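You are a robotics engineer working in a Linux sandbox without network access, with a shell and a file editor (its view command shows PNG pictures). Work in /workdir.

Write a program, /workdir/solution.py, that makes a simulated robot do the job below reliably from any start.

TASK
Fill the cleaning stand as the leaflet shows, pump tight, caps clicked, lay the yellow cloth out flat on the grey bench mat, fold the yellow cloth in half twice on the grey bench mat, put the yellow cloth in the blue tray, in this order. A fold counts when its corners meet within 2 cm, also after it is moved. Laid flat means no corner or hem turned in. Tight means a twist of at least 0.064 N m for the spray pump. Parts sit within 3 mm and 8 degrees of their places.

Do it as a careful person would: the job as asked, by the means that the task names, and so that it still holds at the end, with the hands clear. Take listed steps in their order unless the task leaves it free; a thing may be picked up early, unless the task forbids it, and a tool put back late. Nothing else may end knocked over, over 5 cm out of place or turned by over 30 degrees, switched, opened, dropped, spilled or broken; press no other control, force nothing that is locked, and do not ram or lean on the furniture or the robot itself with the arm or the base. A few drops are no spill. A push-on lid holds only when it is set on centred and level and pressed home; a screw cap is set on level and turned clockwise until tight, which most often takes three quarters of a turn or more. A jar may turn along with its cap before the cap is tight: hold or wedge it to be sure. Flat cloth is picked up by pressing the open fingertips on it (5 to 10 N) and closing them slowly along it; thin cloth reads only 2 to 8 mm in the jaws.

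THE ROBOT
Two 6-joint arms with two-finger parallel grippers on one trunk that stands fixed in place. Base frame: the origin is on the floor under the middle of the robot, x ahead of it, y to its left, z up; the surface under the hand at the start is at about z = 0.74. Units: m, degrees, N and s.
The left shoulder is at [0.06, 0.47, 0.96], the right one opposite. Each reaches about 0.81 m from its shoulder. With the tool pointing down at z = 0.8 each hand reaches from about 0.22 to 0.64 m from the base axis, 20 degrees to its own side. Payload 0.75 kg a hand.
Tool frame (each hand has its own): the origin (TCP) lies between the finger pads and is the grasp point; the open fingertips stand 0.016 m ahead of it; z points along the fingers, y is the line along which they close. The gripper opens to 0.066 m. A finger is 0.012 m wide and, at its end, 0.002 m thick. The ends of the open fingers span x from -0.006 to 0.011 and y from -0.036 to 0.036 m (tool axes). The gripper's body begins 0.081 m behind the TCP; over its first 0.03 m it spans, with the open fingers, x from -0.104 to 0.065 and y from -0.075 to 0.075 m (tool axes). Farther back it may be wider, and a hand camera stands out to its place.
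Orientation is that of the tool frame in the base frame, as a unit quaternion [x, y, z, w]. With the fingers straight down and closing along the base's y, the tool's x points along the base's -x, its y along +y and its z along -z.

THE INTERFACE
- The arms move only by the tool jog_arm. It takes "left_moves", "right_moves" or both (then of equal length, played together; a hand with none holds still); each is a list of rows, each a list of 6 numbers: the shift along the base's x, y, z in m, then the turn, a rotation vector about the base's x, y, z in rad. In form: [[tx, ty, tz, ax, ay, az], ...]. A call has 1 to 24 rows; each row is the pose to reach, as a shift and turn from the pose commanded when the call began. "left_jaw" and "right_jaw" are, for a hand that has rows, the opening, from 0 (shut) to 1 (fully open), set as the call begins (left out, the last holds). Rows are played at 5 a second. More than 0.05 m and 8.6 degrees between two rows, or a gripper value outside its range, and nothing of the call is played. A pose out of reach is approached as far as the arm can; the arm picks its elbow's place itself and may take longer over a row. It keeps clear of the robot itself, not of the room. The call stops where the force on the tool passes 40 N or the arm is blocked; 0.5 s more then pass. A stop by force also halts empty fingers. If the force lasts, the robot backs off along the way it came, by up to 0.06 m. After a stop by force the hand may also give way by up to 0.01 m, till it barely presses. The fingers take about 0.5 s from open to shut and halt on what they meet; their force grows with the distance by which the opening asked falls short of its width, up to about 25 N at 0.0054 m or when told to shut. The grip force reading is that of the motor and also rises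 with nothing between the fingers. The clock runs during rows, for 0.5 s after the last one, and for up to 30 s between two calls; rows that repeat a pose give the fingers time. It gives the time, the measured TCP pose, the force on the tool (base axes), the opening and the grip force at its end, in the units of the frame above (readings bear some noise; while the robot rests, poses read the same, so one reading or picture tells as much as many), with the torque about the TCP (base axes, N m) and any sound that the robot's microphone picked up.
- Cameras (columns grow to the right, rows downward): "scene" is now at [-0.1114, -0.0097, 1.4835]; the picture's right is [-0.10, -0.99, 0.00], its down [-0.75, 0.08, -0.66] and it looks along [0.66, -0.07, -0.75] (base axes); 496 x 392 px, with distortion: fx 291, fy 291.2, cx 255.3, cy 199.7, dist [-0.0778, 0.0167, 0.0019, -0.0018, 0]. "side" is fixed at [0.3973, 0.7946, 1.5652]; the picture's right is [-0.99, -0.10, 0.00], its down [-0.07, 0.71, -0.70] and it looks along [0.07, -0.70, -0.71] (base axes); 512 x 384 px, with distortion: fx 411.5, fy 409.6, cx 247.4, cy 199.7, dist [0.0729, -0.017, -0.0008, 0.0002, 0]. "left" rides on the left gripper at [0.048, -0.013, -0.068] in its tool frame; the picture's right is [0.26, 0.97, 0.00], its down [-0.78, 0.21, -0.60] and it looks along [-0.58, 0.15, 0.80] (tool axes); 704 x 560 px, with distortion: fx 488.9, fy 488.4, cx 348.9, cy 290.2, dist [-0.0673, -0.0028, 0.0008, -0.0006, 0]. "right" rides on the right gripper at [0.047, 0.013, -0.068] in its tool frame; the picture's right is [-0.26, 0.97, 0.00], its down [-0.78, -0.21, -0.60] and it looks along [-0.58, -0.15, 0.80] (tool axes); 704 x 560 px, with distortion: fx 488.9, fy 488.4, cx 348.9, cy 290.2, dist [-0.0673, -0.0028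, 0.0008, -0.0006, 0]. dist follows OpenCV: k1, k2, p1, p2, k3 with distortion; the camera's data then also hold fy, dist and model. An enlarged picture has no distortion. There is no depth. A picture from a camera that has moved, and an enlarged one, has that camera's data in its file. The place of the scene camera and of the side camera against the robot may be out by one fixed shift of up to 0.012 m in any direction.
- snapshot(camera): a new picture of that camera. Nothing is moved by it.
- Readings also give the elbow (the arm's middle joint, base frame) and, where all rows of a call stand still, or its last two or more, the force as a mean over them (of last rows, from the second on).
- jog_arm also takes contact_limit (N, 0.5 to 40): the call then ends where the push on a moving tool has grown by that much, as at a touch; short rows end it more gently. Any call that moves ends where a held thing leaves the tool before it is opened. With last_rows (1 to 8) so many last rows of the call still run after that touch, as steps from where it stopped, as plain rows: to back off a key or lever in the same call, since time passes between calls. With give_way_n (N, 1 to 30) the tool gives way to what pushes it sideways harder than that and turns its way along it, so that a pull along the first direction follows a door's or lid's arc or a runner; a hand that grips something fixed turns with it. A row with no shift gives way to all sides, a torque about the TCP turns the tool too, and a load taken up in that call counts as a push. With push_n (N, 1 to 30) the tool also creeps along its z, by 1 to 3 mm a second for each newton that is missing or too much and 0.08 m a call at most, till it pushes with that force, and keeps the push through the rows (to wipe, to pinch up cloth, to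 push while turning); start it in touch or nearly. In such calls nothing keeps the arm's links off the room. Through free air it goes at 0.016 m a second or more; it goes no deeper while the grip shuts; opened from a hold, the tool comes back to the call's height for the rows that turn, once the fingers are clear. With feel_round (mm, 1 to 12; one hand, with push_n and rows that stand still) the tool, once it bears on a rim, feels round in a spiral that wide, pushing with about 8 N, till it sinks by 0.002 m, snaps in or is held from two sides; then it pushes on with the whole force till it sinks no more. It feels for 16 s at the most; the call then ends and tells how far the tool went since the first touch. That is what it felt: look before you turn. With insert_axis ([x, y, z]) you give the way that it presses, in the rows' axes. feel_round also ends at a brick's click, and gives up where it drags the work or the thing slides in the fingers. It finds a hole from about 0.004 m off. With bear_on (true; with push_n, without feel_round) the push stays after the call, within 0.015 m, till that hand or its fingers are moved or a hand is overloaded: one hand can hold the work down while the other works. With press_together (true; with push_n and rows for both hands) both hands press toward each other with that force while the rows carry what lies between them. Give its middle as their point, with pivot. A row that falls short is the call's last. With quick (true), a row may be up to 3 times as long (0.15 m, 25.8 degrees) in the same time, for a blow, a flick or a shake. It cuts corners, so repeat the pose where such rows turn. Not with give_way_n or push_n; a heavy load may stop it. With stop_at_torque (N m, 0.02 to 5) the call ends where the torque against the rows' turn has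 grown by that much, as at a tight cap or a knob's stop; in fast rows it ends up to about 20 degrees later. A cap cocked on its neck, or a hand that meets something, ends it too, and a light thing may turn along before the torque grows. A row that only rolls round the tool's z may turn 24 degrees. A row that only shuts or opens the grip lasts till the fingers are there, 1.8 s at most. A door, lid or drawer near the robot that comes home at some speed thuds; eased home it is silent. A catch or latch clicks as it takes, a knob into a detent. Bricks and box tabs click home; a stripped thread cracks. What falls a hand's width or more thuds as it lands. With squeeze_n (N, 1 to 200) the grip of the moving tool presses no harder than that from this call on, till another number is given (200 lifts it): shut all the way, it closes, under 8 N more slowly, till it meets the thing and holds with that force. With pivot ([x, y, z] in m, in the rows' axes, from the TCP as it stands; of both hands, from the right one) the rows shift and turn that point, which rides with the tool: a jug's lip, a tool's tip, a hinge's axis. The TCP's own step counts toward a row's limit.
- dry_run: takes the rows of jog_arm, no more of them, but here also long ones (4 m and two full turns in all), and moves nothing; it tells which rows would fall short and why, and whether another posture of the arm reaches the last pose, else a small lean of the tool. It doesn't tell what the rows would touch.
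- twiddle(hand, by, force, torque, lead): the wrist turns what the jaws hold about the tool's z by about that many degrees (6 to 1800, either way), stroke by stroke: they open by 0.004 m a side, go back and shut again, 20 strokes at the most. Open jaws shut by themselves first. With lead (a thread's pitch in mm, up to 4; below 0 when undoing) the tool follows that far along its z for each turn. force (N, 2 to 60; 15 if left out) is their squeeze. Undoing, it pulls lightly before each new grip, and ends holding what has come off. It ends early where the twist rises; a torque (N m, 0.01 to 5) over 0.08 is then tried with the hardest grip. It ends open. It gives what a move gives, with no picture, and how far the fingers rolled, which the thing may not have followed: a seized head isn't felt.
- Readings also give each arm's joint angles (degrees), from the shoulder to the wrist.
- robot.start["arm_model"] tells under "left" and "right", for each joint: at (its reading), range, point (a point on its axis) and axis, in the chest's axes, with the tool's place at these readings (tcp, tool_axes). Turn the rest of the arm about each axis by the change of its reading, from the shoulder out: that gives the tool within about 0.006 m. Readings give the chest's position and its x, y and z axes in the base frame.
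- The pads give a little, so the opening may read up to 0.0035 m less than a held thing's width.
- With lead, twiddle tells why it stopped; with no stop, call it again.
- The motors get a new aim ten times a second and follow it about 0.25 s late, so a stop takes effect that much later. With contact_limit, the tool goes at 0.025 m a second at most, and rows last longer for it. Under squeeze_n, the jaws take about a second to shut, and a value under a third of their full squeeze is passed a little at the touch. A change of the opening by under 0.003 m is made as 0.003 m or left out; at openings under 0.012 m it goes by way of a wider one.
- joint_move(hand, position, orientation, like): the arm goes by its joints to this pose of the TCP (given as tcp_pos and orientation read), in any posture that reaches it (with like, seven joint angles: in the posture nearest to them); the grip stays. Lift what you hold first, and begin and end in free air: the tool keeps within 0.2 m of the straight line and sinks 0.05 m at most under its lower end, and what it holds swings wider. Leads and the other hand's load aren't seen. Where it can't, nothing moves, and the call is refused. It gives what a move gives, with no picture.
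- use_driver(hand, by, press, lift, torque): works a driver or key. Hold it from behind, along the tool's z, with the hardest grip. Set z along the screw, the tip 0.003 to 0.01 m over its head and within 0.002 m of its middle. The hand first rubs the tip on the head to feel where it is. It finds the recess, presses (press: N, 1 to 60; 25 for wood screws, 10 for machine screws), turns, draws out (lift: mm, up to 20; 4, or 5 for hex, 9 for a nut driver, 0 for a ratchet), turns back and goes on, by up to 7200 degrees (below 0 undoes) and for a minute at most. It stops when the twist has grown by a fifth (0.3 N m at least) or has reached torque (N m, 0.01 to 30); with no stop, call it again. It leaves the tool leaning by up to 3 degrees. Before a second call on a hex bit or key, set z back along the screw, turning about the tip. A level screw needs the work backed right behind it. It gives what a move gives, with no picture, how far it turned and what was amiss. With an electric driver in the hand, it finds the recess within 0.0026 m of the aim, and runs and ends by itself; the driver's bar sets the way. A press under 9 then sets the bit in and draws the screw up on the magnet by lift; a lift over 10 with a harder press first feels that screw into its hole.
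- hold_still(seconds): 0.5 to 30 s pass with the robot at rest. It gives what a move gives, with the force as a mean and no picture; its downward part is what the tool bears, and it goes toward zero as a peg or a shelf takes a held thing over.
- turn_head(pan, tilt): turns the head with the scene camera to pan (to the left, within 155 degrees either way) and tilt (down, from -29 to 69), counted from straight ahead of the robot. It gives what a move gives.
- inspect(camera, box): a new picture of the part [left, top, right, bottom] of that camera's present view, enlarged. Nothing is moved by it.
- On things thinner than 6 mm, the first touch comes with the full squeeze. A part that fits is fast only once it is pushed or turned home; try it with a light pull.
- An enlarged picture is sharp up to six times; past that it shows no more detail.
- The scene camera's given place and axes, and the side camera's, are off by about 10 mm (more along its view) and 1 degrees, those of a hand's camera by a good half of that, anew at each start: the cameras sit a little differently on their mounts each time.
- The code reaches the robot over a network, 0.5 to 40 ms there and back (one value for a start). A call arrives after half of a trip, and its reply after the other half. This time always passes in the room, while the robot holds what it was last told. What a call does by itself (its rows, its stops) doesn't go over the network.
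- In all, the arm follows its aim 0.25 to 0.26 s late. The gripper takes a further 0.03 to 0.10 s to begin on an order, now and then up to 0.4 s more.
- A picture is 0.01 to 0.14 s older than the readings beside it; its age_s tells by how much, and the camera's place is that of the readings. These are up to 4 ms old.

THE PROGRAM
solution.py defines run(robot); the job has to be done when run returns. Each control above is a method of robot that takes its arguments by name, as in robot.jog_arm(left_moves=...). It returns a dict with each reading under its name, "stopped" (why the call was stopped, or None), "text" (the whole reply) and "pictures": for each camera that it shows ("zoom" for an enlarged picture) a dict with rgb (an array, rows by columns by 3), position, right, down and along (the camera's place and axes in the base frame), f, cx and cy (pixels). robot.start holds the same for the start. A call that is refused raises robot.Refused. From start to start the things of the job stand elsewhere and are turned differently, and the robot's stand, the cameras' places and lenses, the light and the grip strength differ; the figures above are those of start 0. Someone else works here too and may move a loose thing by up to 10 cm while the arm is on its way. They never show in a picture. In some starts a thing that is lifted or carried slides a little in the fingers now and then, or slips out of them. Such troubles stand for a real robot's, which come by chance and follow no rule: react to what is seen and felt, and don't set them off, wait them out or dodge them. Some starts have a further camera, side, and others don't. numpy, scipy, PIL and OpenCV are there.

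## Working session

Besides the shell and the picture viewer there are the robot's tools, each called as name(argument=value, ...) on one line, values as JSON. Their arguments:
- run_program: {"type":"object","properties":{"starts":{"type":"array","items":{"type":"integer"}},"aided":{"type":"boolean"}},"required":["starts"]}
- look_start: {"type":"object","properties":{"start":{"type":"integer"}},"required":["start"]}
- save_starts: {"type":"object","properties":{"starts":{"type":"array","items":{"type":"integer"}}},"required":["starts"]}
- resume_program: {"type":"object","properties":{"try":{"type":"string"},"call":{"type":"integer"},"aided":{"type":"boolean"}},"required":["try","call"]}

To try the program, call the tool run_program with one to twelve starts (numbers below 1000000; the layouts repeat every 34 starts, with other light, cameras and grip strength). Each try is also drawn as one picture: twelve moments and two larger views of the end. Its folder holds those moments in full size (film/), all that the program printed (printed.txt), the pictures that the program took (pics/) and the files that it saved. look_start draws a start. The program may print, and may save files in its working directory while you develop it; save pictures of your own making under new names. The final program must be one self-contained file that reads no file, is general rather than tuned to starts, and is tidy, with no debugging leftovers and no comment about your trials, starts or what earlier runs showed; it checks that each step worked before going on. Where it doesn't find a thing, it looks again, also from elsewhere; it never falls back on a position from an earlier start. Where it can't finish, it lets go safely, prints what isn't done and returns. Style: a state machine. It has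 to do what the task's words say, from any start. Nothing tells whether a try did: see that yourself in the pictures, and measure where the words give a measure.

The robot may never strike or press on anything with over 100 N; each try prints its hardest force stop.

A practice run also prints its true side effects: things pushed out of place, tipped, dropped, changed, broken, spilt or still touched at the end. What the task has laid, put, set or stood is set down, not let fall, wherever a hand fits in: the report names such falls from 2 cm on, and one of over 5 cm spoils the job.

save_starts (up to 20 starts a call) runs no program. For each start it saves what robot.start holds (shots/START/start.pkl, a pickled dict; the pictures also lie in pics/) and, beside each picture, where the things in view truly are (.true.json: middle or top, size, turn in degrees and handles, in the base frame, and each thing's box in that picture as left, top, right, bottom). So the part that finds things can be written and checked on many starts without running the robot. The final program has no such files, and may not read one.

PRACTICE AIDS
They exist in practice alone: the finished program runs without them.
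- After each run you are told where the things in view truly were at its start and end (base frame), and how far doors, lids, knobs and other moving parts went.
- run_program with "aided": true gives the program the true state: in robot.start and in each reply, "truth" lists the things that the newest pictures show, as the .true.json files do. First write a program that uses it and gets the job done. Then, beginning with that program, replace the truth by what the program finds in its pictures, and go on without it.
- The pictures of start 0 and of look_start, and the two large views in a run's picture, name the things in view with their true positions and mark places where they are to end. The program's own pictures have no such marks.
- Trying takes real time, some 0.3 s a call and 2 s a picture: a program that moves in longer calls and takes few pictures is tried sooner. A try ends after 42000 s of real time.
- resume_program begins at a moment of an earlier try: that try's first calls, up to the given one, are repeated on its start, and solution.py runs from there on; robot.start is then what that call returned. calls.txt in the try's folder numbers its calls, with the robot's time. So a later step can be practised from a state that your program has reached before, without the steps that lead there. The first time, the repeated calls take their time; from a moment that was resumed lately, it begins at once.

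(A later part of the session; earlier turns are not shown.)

```bash
cd /workdir/dev; cat > /tmp/ed3.py <<'E'
import sys; sys.path.insert(0,'/workdir/dev')
from ed import *
sub('p85','''        self.let_go(self.open_sides[layers - 1])
''','''        self.let_go(self.open_sides[layers - 1])
        probe("released")
''')
sub('p85','''        self.let_go(way)
''','''        self.let_go(way)
        probe("released")
''')
sub('p90','''        folds = folds_shown(self.outline)
        if folds is None or folds > self.folds_made:
''','''        folds = folds_shown(self.outline)
        overhangs = not cell_values(self.bench.mat, self.outline.points + AHEAD * 0.012).all()
        if folds is None or folds > self.folds_made or folds == 0 and overhangs and self.tries["spread", None] < 10:
''')
sub('p90','''    def spread(self):
''','''    def spread(self):
        if self.bench.things["tray"].distance(self.outline.points).min() < 0.02:
            self.bench.find_again("tray")
''')
E
python3 /tmp/ed3.py
python3 - <<'E'
s=open('/workdir/dev/e_probe.py').read()
i=s.index("    elif tag=='judge':")
s=s[:i]+'''    else:
        F=JOB.folder; ev=dict(tag=tag,n=TAP.n,folds=JOB.folds_made,tips={h:(F.tip(h).p,F.tip(h).R) for h in HANDS},w={h:a.width for h,a in c.arms.items()})
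        if tag=='folded': ev.update(ends=name[1],flap={h:(p.flap,p.beside) for h,p in name[0].items()})
        elif name is not None: ev['data']=np.array(name)
        if tag=='judge': save(b)
        elif tag=='released':
            for h in HANDS:
                if length(c.arms[h].pose.p-PARKED[h].p)>0.05: c.view(h)
        elif tag in ('folded','stack up','stack down','hang') and TAP.truth:
            tips=[a.pose.p for h,a in c.arms.items() if h in F.holding]
            pts=np.array(tips+[np.array(p) for p in TAP.truth['yellow cloth']['own_corners']]+[at_height(p,TABLE) for p in tips])
            c.view('scene',pts,0.05)
        t=TAP.truth.get('yellow cloth') if TAP.truth else None
        if t: ev['C']=np.array(t['own_corners'])
        if tag in ('judge','laid','hang','stack up','stack down'): cloth_truth(tag)
        pickle.dump(ev,open('events.pkl','ab'))
'''
open('/workdir/dev/e_probe.py','w').write(s)
E
cat harness.py; cat e_common.py; python3 mock.py 3
```

```text
"""Dev wrapper: logs calls and notes; used as solution.py's helper."""
import pickle,time,re,os,sys,traceback
import numpy as np
np.set_printoptions(precision=2,suppress=True,linewidth=220)
class Tap:
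    def __init__(s,robot):
        s.r=robot; s.Refused=robot.Refused; s.start=robot.start; s.n=0; s.t=0; s.f=open('log.pkl','wb'); s.txt=open('notes.txt','w'); s.truth={}; s.t0=time.time(); s.npic=0; s.tag=''
        s.keep('start',{},robot.start)
    def keep(s,name,k,r):
        for t in r.get('truth',[]): s.truth[t['name']]=t
        s.t=r.get('t',s.t); s.last=r
        e={a:b for a,b in r.items() if a!='pictures'}; e['pics']={c:{a:b for a,b in p.items() if a!='rgb'} for c,p in r['pictures'].items()}; e['n']=s.n; e['args']=k
        if name!='start':
            import cv2
            for c,p in r['pictures'].items():
                os.makedirs('img',exist_ok=True); cv2.imwrite('img/%04d.png'%s.n,p['rgb'][...,::-1],[cv2.IMWRITE_PNG_COMPRESSION,1])
        pickle.dump((name,e),s.f); s.f.flush()
        extra=[l for l in r.get('text','').split('\n') if not re.match(r"(t:|left[_ ]|right[_ ]|chest |head pan|taken|[\d.]+ times|truth)",l) and l.strip()]
        if name!='start' and (extra or r.get('stopped')): s.note('  <',name,r.get('stopped') or '','|',' / '.join(extra)[:300])
    def __getattr__(s,name):
        def f(**k):
            try: r=getattr(s.r,name)(**k)
            except s.Refused as e: s.note('  < REFUSED',name,e); raise
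            s.n+=1; s.keep(name,k,r); return r
        return f
    def note(s,*w): print('[%d %.0fs]'%(s.n,s.t),*w,file=s.txt,flush=True)
    def end(s): s.note('END wall %.0f cpu %.0f'%(time.time()-s.t0,time.process_time()))
def read_log(run):
    f=open(run+'/log.pkl','rb'); L=[]
    while True:
        try: L.append(pickle.load(f))
        except Exception: return L
import os
S=int(os.getcwd().split('start')[-1])
def rep(c,h,tag='',goal=None):
    a=c.arms[h]; m=(goal or a.pose).offset_to(a.pose)
    note(tag,'p',a.pose.p*1e3,'err',m[:3]*1e3,m[3:]/DEG,'lag',(a.aim-a.q)/DEG,'F',TAP.last.get(h+'_contact_force'),'T',TAP.last.get(h+'_wrist_torque'),'w',a.width)
def begin(robot):
    c=Cell(robot); b=Bench(c)
    for h in HANDS: c.anchor(h,PARKED[h])
    b.survey(); v=c.calibration.values
    note('cal',v[:6]/DEG,v[6:9]/MM,v[12:18]/DEG,v[18:21]/MM,v[24:27]/MM,v[27:]/DEG)
    pickle.dump(v,open('cal.pkl','wb')); save(b)
    for n,t in b.things.items():
        if n in robot.truth and n in PARTS: note('found',n,(t.point(t.shape.height/2)-robot.truth[n]['centre'])*1e3)
    note('missing',set(PARTS)-set(b.things))
    return c,b
def save(b):
    os.makedirs('state',exist_ok=True)
    pickle.dump(dict(things={n:(t.pose.p,t.pose.R) for n,t in b.things.items()},mounted=b.mounted,mat=b.mat,heap=b.heap,cal=b.cell.calibration.values),open('state/%04d.pkl'%TAP.n,'wb'))
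def shape_of(n): return PARTS[n].shape if n in PARTS else FIXTURES[n][0] if n in FIXTURES else POST if n=='post' else LEAFLET
def restore(b,f):
    d=pickle.load(open(f,'rb')); b.things={n:Thing(shape_of(n),Pose(*v)) for n,v in d['things'].items()}; b.mounted=d['mounted']; b.mat=d['mat']; b.heap=d['heap']
    if b.cell: b.cell.calibration.values[:]=d['cal']
def tru(n):
    t=TAP.truth.get(n); return t and (t['centre'],t['tilt'],t['yaw'],t['foot_top_z'])
judge_cloth 0 1 cpu 0.7
0   SHAPE [279.3 147.8 277.8 146.8] [314.4 315.8] fill 1.004 area 0.457 [np.float64(1.0), np.float64(1.0), np.float64(1.0), np.float64(1.0)]
spread 0 3 cpu 0.7
0   ACTION 0.9827968759486921 [(array([0.3, 0. ]), np.float64(1.0)), (array([ 0.3, -0.2]), np.float64(1.0))] stuck False
judge_cloth 42 36 cpu 1.4
45   SHAPE [294.4 293.3 294.7 294. ] [415.6 416.3] fill 1.005 area 0.966 [np.float64(1.0), np.float64(1.0), np.float64(1.0), np.float64(1.0)]
fold 45 39 cpu 1.5
45   FOLD 1 [[ 0.3 -0.1  0.7]
 [ 0.6 -0.1  0.7]]
judge_cloth 80 72 cpu 3.2
84   SHAPE [148.9 293.5 148.  292.6] [327.4 329.5] fill 1.002 area 0.484 [np.float64(1.0), np.float64(1.0), np.float64(1.0), np.float64(1.0)]
fold 84 75 cpu 3.3
84   FOLD 2 [[ 0.5  0.   0.7]
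 [ 0.5 -0.1  0.7]]
judge_cloth 108 106 cpu 4.5
112   SHAPE [147.5 141.2 146.2 136. ] [197.3 206.4] fill 0.957 area 0.216 [np.float64(1.0), np.float64(1.0), np.float64(1.0), np.float64(1.0)]
stow 112 109 cpu 4.6
judge_cloth 142 132 cpu 4.9
145   SHAPE [141.1 147.3 140.5 150.6] [193.  216.2] fill 0.901 area 0.209 [np.float64(1.0), np.float64(1.0)]
finish 145 135 cpu 4.9
```

```bash
cd /workdir/dev; cat > t_judge.py <<'E'
"""folds_shown on the judged pictures: t_judge.py RUN.."""
import sys,glob,re
from dv import *
np.set_printoptions(precision=0,suppress=True,linewidth=200); sol.note=lambda *a:None
out=[]
for run in sys.argv[1:]:
  for d in sorted(glob.glob(f'/workdir/runs/{run}_start*')):
    try: R=Run(d.split('/')[-1])
    except Exception: continue
    for m in re.finditer(r'\[(\d+) \d+s\] +TRUE judge open ([\d.]+) top ([\d.]+)',open(d+'/notes.txt').read()):
        n,op=int(m[1]),float(m[2])
        if op<0.9: continue
        o=Outline(masked(R,n),1); q=o.quad(); C=np.array(R.T[n]['yellow cloth']['own_corners']); D=length(C-np.roll(C,1,0))
        out.append((op,'%s:%d open %.2f top %s -> %s area %.3f'%(d.split('/')[-1].replace('start',''),n,op,m[3],folds_shown(o),o.area/.09),sides_of(q)*1e3,np.sort(D)*1e3,C[:,2]*1e3-740,[round(float(c.quality),1) for c in o.corners]))
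for o in sorted(out,key=lambda o:o[0]): print(*o[1:])
E
python3 t_judge.py 015 016
```

```text
015_37:302 open 0.91 top 0.775 -> None area 0.871 [289. 248. 292. 288.] [251. 292. 294. 297.] [3. 3. 3. 5.] [0.8, 0.9, 1.0, 0.7]
016_35:673 open 0.91 top 0.775 -> None area 0.875 [259. 275. 294. 284.] [257. 284. 285. 297.] [ 3. 20.  3.  3.] [0.7, 1.0, 1.0, 0.8]
016_40:329 open 0.92 top 0.763 -> None area 0.875 [290. 240. 293. 288.] [208. 289. 292. 297.] [5. 3. 3. 5.] [1.0, 0.8, 0.9, 0.6]
016_73:496 open 0.92 top 0.769 -> None area 0.856 [296. 296. 283. 228.] [209. 285. 293. 297.] [3. 3. 3. 3.] [0.9, 1.0, 0.1, 0.8, 0.7]
016_55:651 open 0.93 top 0.77 -> None area 0.888 [263. 292. 293. 280.] [263. 290. 293. 296.] [17.  3.  5.  4.] [0.6, 1.0, 1.0, 0.9]
016_67:625 open 0.93 top 0.775 -> None area 0.932 [292. 294. 285. 261.] [270. 278. 283. 291.] [ 25.   4. -48.   3.] [0.7, 0.3, 0.9, 1.0]
016_73:362 open 0.93 top 0.765 -> None area 0.684 [300. 296. 292. 172.] [257. 285. 295. 296.] [ 2.  3.  3. -5.] [0.8, 1.0, 0.0, 1.0, 0.6]
015_39:324 open 0.95 top 0.765 -> None area 0.924 [288. 293. 292. 266.] [268. 286. 293. 294.] [3. 6. 3. 3.] [0.9, 1.0, 0.8, 0.8]
016_40:271 open 0.95 top 0.761 -> None area 0.919 [288. 263. 293. 294.] [265. 288. 297. 298.] [7. 3. 3. 3.] [1.0, 0.8, 1.0, 0.7]
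015_44:876 open 0.96 top 0.77 -> None area 0.927 [290. 274. 268. 295.] [249. 276. 294. 297.] [3. 2. 3. 4.] [0.7, 1.0, 0.9, 0.5]
016_46:628 open 0.96 top 0.775 -> None area 0.941 [291. 278. 277. 287.] [274. 286. 293. 296.] [  3.   3. -13.   3.] [0.8, 0.6, 1.0, 0.0]
016_67:724 open 0.97 top 0.768 -> 0 area 0.949 [292. 281. 286. 297.] [277. 288. 293. 298.] [5. 6. 9. 7.] [1.0, 0.8, 1.0, 0.8, 0.0]
016_73:319 open 0.97 top 0.76 -> None area 0.559 [284. 321. 168. 272.] [253. 283. 284. 298.] [3. 3. 3. 7.] [0.3, 0.9, 0.9, 0.8, 1.0]
015_44:900 open 0.98 top 0.761 -> None area 0.944 [285. 286. 277. 289.] [276. 287. 290. 293.] [ 3. -4.  3.  4.] [0.6, 0.6, 0.7, 0.0]
016_35:269 open 0.98 top 0.749 -> 0 area 0.961 [293. 286. 296. 295.] [288. 293. 295. 297.] [6. 3. 4. 3.] [0.9, 0.9, 1.0, 0.7]
016_40:300 open 0.98 top 0.768 -> None area 0.908 [295. 252. 262. 303.] [279. 283. 289. 294.] [ 3.  3. -2.  3.] [0.0, 0.1, 1.0, 0.4, 0.7]
016_46:282 open 0.98 top 0.757 -> None area 0.938 [287. 278. 295. 288.] [281. 288. 292. 298.] [6. 3. 3. 6.] [1.0, 0.8, 0.8, 0.8]
016_67:426 open 0.98 top 0.751 -> 0 area 0.946 [289. 294. 294. 288.] [289. 289. 292. 296.] [5. 6. 6. 9.] [0.7, 0.8, 1.0, 1.0]
016_67:695 open 0.98 top 0.75 -> None area 0.780 [297. 294. 282. 284.] [283. 285. 296. 297.] [7. 5. 3. 3.] [1.0, 0.7, 0.9, 0.9, 1.0]
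016_74:259 open 0.98 top 0.758 -> None area 0.933 [284. 277. 293. 296.] [278. 286. 297. 297.] [6. 3. 3. 4.] [1.0, 0.8, 1.0, 0.7]
016_74:435 open 0.98 top 0.755 -> 0 area 0.944 [285. 294. 293. 286.] [286. 289. 298. 298.] [3. 6. 8. 4.] [1.0, 1.0, 1.0, 0.9]
015_56:404 open 0.99 top 0.753 -> 0 area 0.954 [287. 293. 295. 290.] [288. 291. 294. 295.] [ 3.  8.  3. 13.] [0.7, 0.7, 1.0, 1.0]
015_59:626 open 0.99 top 0.753 -> 0 area 0.948 [286. 282. 294. 294.] [285. 289. 298. 298.] [ 3.  6.  3. 13.] [1.0, 0.9, 0.7, 0.6]
015_65:247 open 0.99 top 0.749 -> 0 area 0.939 [289. 286. 293. 282.] [286. 289. 291. 296.] [3. 3. 9. 3.] [0.8, 1.0, 1.0, 0.7]
016_35:489 open 0.99 top 0.762 -> None area 0.970 [293. 268. 296. 294.] [246. 279. 292. 297.] [3. 4. 3. 3.] [0.8, 1.0, 1.0, 0.1]
016_55:265 open 0.99 top 0.752 -> None area 0.950 [285. 281. 294. 294.] [283. 287. 293. 297.] [7. 3. 3. 3.] [1.0, 0.9, 0.9, 0.7]
016_57:339 open 0.99 top 0.748 -> 0 area 0.949 [287. 288. 295. 297.] [287. 290. 297. 298.] [7. 3. 5. 6.] [1.0, 0.8, 1.0, 0.6]
016_61:295 open 0.99 top 0.759 -> 0 area 0.959 [293. 293. 285. 300.] [285. 290. 293. 294.] [19.  3.  3.  3.] [1.0, 1.0, 1.0, 0.8]
016_61:491 open 0.99 top 0.752 -> 0 area 0.951 [288. 290. 295. 286.] [288. 290. 291. 299.] [3. 3. 5. 5.] [0.9, 0.8, 0.9, 0.6]
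016_73:338 open 0.99 top 0.758 -> None area 0.750 [305. 293. 279. 191.] [269. 273. 291. 295.] [3. 3. 3. 3.] [0.0, 1.0, 0.5, 0.9, 0.8]
015_34:293 open 1.00 top 0.747 -> 0 area 0.976 [293. 290. 293. 294.] [292. 293. 295. 297.] [3. 3. 3. 3.] [0.8, 0.9, 0.8, 0.7]
015_37:332 open 1.00 top 0.748 -> 0 area 0.964 [291. 294. 293. 289.] [293. 295. 296. 297.] [3. 3. 3. 3.] [0.8, 0.9, 1.0, 0.7]
015_39:354 open 1.00 top 0.747 -> 0 area 0.975 [294. 296. 290. 292.] [291. 293. 293. 298.] [4. 3. 3. 3.] [1.0, 1.0, 1.0, 0.7]
015_44:931 open 1.00 top 0.753 -> 0 area 0.956 [294. 289. 293. 289.] [292. 294. 294. 297.] [10.  3.  8. 13.] [1.0, 0.6, 1.0, 1.0]
015_48:391 open 1.00 top 0.751 -> 0 area 0.960 [288. 288. 295. 294.] [287. 292. 294. 297.] [10. 10.  3.  9.] [0.8, 0.7, 1.0, 0.6]
015_59:656 open 1.00 top 0.748 -> 0 area 0.971 [292. 295. 296. 291.] [294. 296. 296. 296.] [8. 6. 7. 3.] [0.7, 0.8, 1.0, 1.0]
015_59:881 open 1.00 top 0.754 -> None area 0.969 [294. 290. 293. 292.] [292. 293. 295. 296.] [10. 14.  7.  3.] [0.3, 0.7, 1.0, 1.0]
015_59:912 open 1.00 top 0.749 -> 0 area 0.967 [293. 293. 296. 293.] [294. 295. 296. 297.] [5. 9. 6. 3.] [0.7, 1.0, 1.0, 0.9]
015_59:1222 open 1.00 top 0.754 -> None area 0.960 [292. 285. 294. 292.] [288. 294. 296. 297.] [11.  4.  3.  9.] [0.8, 0.9, 1.0, 0.5]
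015_59:1299 open 1.00 top 0.755 -> None area 0.962 [291. 287. 295. 288.] [285. 292. 292. 295.] [ 3. 12.  7. 15.] [0.8, 0.0, 1.0, 1.0]
016_35:424 open 1.00 top 0.748 -> 0 area 0.981 [292. 298. 294. 294.] [292. 297. 297. 297.] [4. 8. 3. 6.] [0.8, 1.0, 1.0, 0.8]
016_35:518 open 1.00 top 0.747 -> 0 area 0.984 [296. 294. 296. 292.] [295. 295. 297. 298.] [3. 3. 3. 3.] [0.8, 0.9, 0.9, 0.8]
016_35:703 open 1.00 top 0.749 -> 0 area 0.967 [292. 292. 297. 288.] [291. 291. 294. 299.] [3. 3. 3. 4.] [0.9, 1.0, 0.7, 1.0]
016_40:358 open 1.00 top 0.751 -> 0 area 0.972 [294. 290. 293. 292.] [293. 293. 294. 295.] [10. 11.  6.  7.] [0.8, 0.7, 1.0, 0.8]
016_46:353 open 1.00 top 0.75 -> 0 area 0.965 [286. 292. 294. 291.] [289. 293. 296. 298.] [5. 3. 3. 3.] [1.0, 0.7, 1.0, 0.9]
016_46:599 open 1.00 top 0.755 -> None area 0.957 [293. 289. 293. 276.] [270. 283. 290. 294.] [7. 3. 3. 5.] [0.0, 1.0, 0.8, 1.0]
016_46:657 open 1.00 top 0.749 -> 0 area 0.962 [291. 291. 294. 291.] [292. 295. 296. 299.] [4. 3. 9. 4.] [0.8, 0.8, 0.8, 0.9]
016_55:493 open 1.00 top 0.751 -> 0 area 0.963 [289. 294. 293. 298.] [290. 294. 295. 295.] [ 3.  3. 11.  6.] [1.0, 1.0, 0.9, 0.9]
016_55:680 open 1.00 top 0.748 -> 0 area 0.954 [286. 294. 295. 288.] [287. 291. 295. 298.] [7. 3. 5. 3.] [0.7, 0.9, 1.0, 0.9]
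016_57:539 open 1.00 top 0.751 -> 0 area 0.977 [293. 298. 296. 294.] [293. 293. 296. 296.] [ 8.  3.  9. 10.] [0.8, 1.0, 0.8, 0.9]
016_57:841 open 1.00 top 0.748 -> None area 0.610 [286. 339. 126. 295.] [288. 294. 296. 298.] [0. 3. 5. 3.] [1.0, 1.0, 0.8, 1.0, 0.8]
016_61:679 open 1.00 top 0.751 -> 0 area 0.962 [289. 290. 295. 293.] [287. 292. 293. 295.] [10.  4.  3.  8.] [1.0, 0.8, 0.9, 0.7]
016_67:270 open 1.00 top 0.749 -> 0 area 0.962 [292. 290. 294. 294.] [291. 292. 294. 296.] [6. 3. 4. 4.] [0.8, 0.8, 1.0, 0.7]
016_67:670 open 1.00 top 0.751 -> None area 0.805 [285. 295. 295. 296.] [286. 292. 296. 297.] [ 7. 11.  3.  4.] [1.0, 0.7, 0.9, 1.0, 1.0]
```

```bash
cd /workdir/dev; cat > t_view.py <<'E'
"""outlines on pictures: t_view.py RUN_start:n[:layers] ..."""
import sys
from dv import *
ims=[];lab=[];Rs={}
for a in sys.argv[1:]:
    p=a.split(':'); d=p[0].replace('_','_start'); R=Rs[d]=Rs.get(d) or Run(d); n=int(p[1]); v=masked(R,n); im=bgr(v)
    try:
        m=cloth_mask(v); cs=cv2.findContours(m.astype(np.uint8),cv2.RETR_EXTERNAL,cv2.CHAIN_APPROX_NONE)[0]; cv2.drawContours(im,cs,-1,(0,0,255),1)
    except Trouble: pass
    cv2.drawContours(im,cv2.findContours(v.hidden.astype(np.uint8),cv2.RETR_EXTERNAL,cv2.CHAIN_APPROX_NONE)[0],-1,(255,128,0),1)
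    ims.append(im); lab.append(a)
k=min(len(ims),3); cv2.imwrite('/tmp/m.png',mont(ims,k,500,lab))
E
python3 t_view.py 016_67:695 016_67:670 016_57:841 016_73:319 016_73:338 016_73:362
```

```text
(no output)
```

View /tmp/m.png

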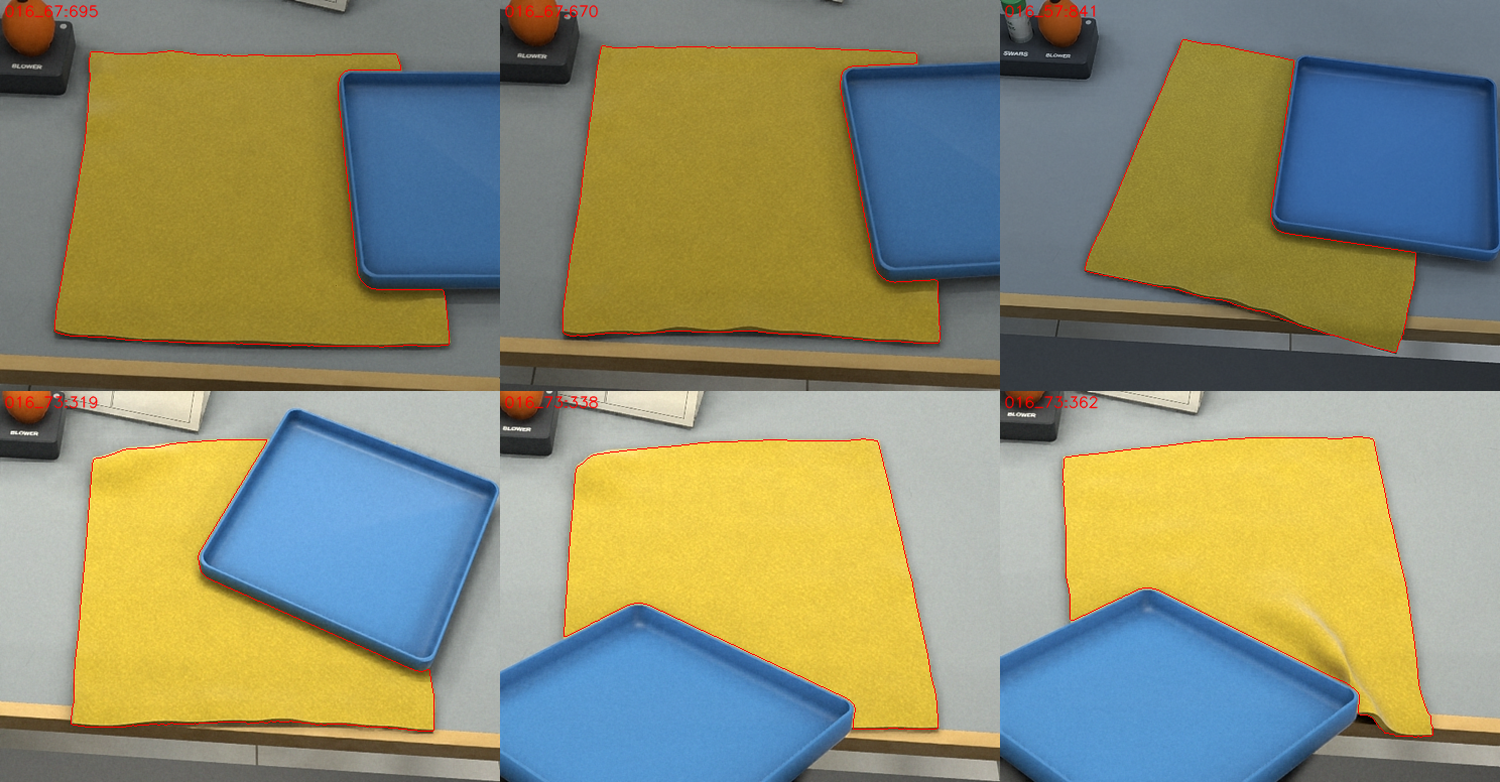

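```bash
cd /workdir/dev; cat > t_tray.py <<'E'
import sys,glob,re,time,os
from dv import *
np.set_printoptions(precision=0,suppress=True,linewidth=200); sol.note=lambda *a:None
for d in sorted(glob.glob('/workdir/runs/016_start*')):
    R=Run(d.split('/')[-1]); first=restored(sorted(glob.glob(d+'/state/*'))[0]); t0=R.T[12].get('blue tray') or R.T[12].get('care tray')
    name=[k for k in R.T[-1] if 'tray' in k][0]; bias=first.things['tray'].pose.p[:2]-np.array(R.T[20][name]['centre'][:2]); out=[]
    for m in re.finditer(r'\[(\d+) \d+s\] +TRUE judge',open(d+'/notes.txt').read()):
        n=int(m[1]); b=restored(d+'/state/%04d.pkl'%n); v=masked(R,n-1); o=Outline(masked(R,n))
        if b.things['tray'].distance(o.points).min()>0.02: continue
        t=time.time(); ok=b.locate('tray',[v]); T=R.T[n][name]
        out.append('%d:'%n+('%s y%.0f'%((b.things['tray'].pose.p[:2]-bias-T['centre'][:2])*1e3,(bearing(b.things['tray'].pose.R[:,0])/DEG-T['yaw']+45)%90-45) if ok else 'none')+(' t%d'%T['tilt'] if T['tilt']>3 else ''))
    print(d[-2:],' '.join(out),'%.1fs'%(time.time()-t))
E
python3 t_tray.py
```

```text
Traceback (most recent call last):
  File "/workdir/dev/t_tray.py", line 6, in <module>
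    name=[k for k in R.T[-1] if 'tray' in k][0]; bias=first.things['tray'].pose.p[:2]-np.array(R.T[20][name]['centre'][:2]); out=[]
                                                                                               ~~~~~~~~~~~~~^^^^^^^^^^
KeyError: 'centre'
```

```bash
cd /workdir/dev; python3 - <<'E'
from dv import *
R=Run('016_start35'); print({k:v for k,v in R.T[20].items() if 'tray' in k}); print(R.T[-1].keys())
E
```

```text
{'care tray': {'name': 'care tray', 'top': [0.445, -0.282, 0.744], 'size': [0.204, 0.204], 'yaw': -90.0}, 'blue tray': {'name': 'blue tray', 'centre': [0.445, -0.282, 0.751], 'size': [0.21, 0.21, 0.022], 'yaw': -90.0, 'tilt': 0, 'foot_top_z': [0.74, 0.762]}}
dict_keys(['spray bottle', 'swab tube', 'dust blower', 'dust brush', 'spray pump', 'blue cap', 'green cap', 'yellow cloth', 'grey bench mat', 'care tray', 'drilled block', 'blue tray', 'leaflet', 'glass back', 'large parts board', 'phone frame', 'thumb nut', 'phone battery', 'ribbon cable'])
```

```bash
cd /workdir/dev; sed -i "s/name=\[k for k in R.T\[-1\] if 'tray' in k\]\[0\]/name='blue tray'/" t_tray.py; python3 t_tray.py
```

```text
35 241:[3. 6.] y-1 377:[-5.  3.] y5 0.7s
40 271:[ 2. -2.] y-1 329:[ 2. -0.] y1 470:[-2. -6.] y-2 477:[-2. -6.] y-2 0.4s
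46 251:[2. 0.] y-1 452:[-4. -2.] y1 459:[-2. -1.] y3 569:[ 2. -1.] y-1 599:[3. 1.] y1 628:[ 4. -3.] y0 657:[3. 1.] y1 696:[2. 0.] y-1 0.2s
55 237:[-1.  1.] y2 395:[-1.  3.] y1 404:[-1.  3.] y1 593:[-5.  1.] y4 0.3s
57 339:[ 2. -0.] y-1 445:[ 7. -4.] y1 510:[3. 4.] y-2 643:[-8. 10.] y6 779:[19.  3.] y-11 0.3s
61 429:[ 1. -5.] y1 597:[ 1. -2.] y2 647:[ 1. -1.] y1 679:[1. 0.] y-0 0.2s
67 242:[ 2. -0.] y1 376:[-1. -0.] y2 525:[ 5. -0.] y-2 625:[ 5. -1.] y-4 641:[5. 2.] y-3 0.3s
73 223:[4. 1.] y-0 273:[4. 2.] y-1 289:[5. 1.] y-0 0.5s
74 259:[ 1. -2.] y1 284:[ 1. -2.] y-1 379:[ 2. -2.] y-1 494:[ 1. -1.] y1 0.3s
```

```bash
cd /workdir/dev; python3 - <<'E'
from ed import *
cut('p65','''        """Search for a thing round its last place''','''    def forget''','''        """Search for a thing round its last place; where it is hidden or found about there, it counts as unmoved."""
        known = self.things[name]
        found = self.locate(name, [self.cell.view("scene", known.pose.p, 0.25)])
        if not found or length(self.things[name].pose.p - known.pose.p) < 0.008:
            self.things[name] = known

''')
E
cat > e9.py <<'E'
exec(open('/workdir/dev/e_common.py').read())
exec(open('/workdir/dev/e_probe.py').read())
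def exp(robot):
    global JOB
    JOB=Job(robot)
    may=JOB.may_try; JOB.may_try=lambda a,n=None: may(a,n) and (TAP.t<650 or a in('fold','stow') and TAP.t<800)
    JOB.run()
E
cat > mock3.py <<'E'
"""mock run with the probes of e9"""
import os,sys
os.makedirs('/tmp/x_start3',exist_ok=True)
from mock import *
os.chdir('/tmp/x_start3')
G=sol.__dict__; G.update(pickle=pickle,sys=sys); exec(open('/workdir/dev/e9.py').read(),G)
M=Mock(); G['TAP']=M; J=G['JOB']=Job(M); b,tr=layout(3); real=G['probe']
for n in MOUNTS: b.things[n].pose=seat_of(n,b.things[MOUNTS[n][0]])
J.bench.things,J.bench.mat=b.things,b.mat; F=J.folder; pl=F.work_place()+UP*0.004; X,Y=AHEAD,LEFT
sol.note=lambda *a:0
def rect(x0,x1,y0,y1): M.poly=np.array([pl+X*x0+Y*y1,pl+X*x0+Y*y0,pl+X*x1+Y*y0,pl+X*x1+Y*y1])
def probe(tag,*a):
    if tag=='taken' and J.folds_made==1: M.poly=F.strip_places()[0]+UP*0.006
    if tag=='folded' and J.folds_made==2: q=M.poly; M.poly=np.array([(q[0]+q[3])/2,(q[1]+q[2])/2,q[2],q[3]])-X*0.06
    if tag=='laid': rect(0,.297,-.148,.148)
    if tag=='stack down': M.poly=M.poly-M.poly.mean(0)+tr+UP*0.02
    M.truth['yellow cloth']=dict(own_corners=M.poly,lies_open=1,top_z=.75); real(tag,*a)
sol.probe=probe; rect(0.05,0.2,-.14,.14)
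st=J.judge_cloth; k=0
while st and k<12: print(st.__name__,'%.0f'%M.t,M.n,end='; '); st=st(); k+=1
E
python3 mock3.py; python3 mk.py e9.py; cd ..; cp -r parts parts_017; cp solution.py out/sol017.py
```

```text
judge_cloth 0 1; spread 0 3; judge_cloth 42 37; fold 45 40; judge_cloth 80 76; fold 84 79; judge_cloth 108 113; stow 112 116; judge_cloth 142 142; finish 145 145; 
```

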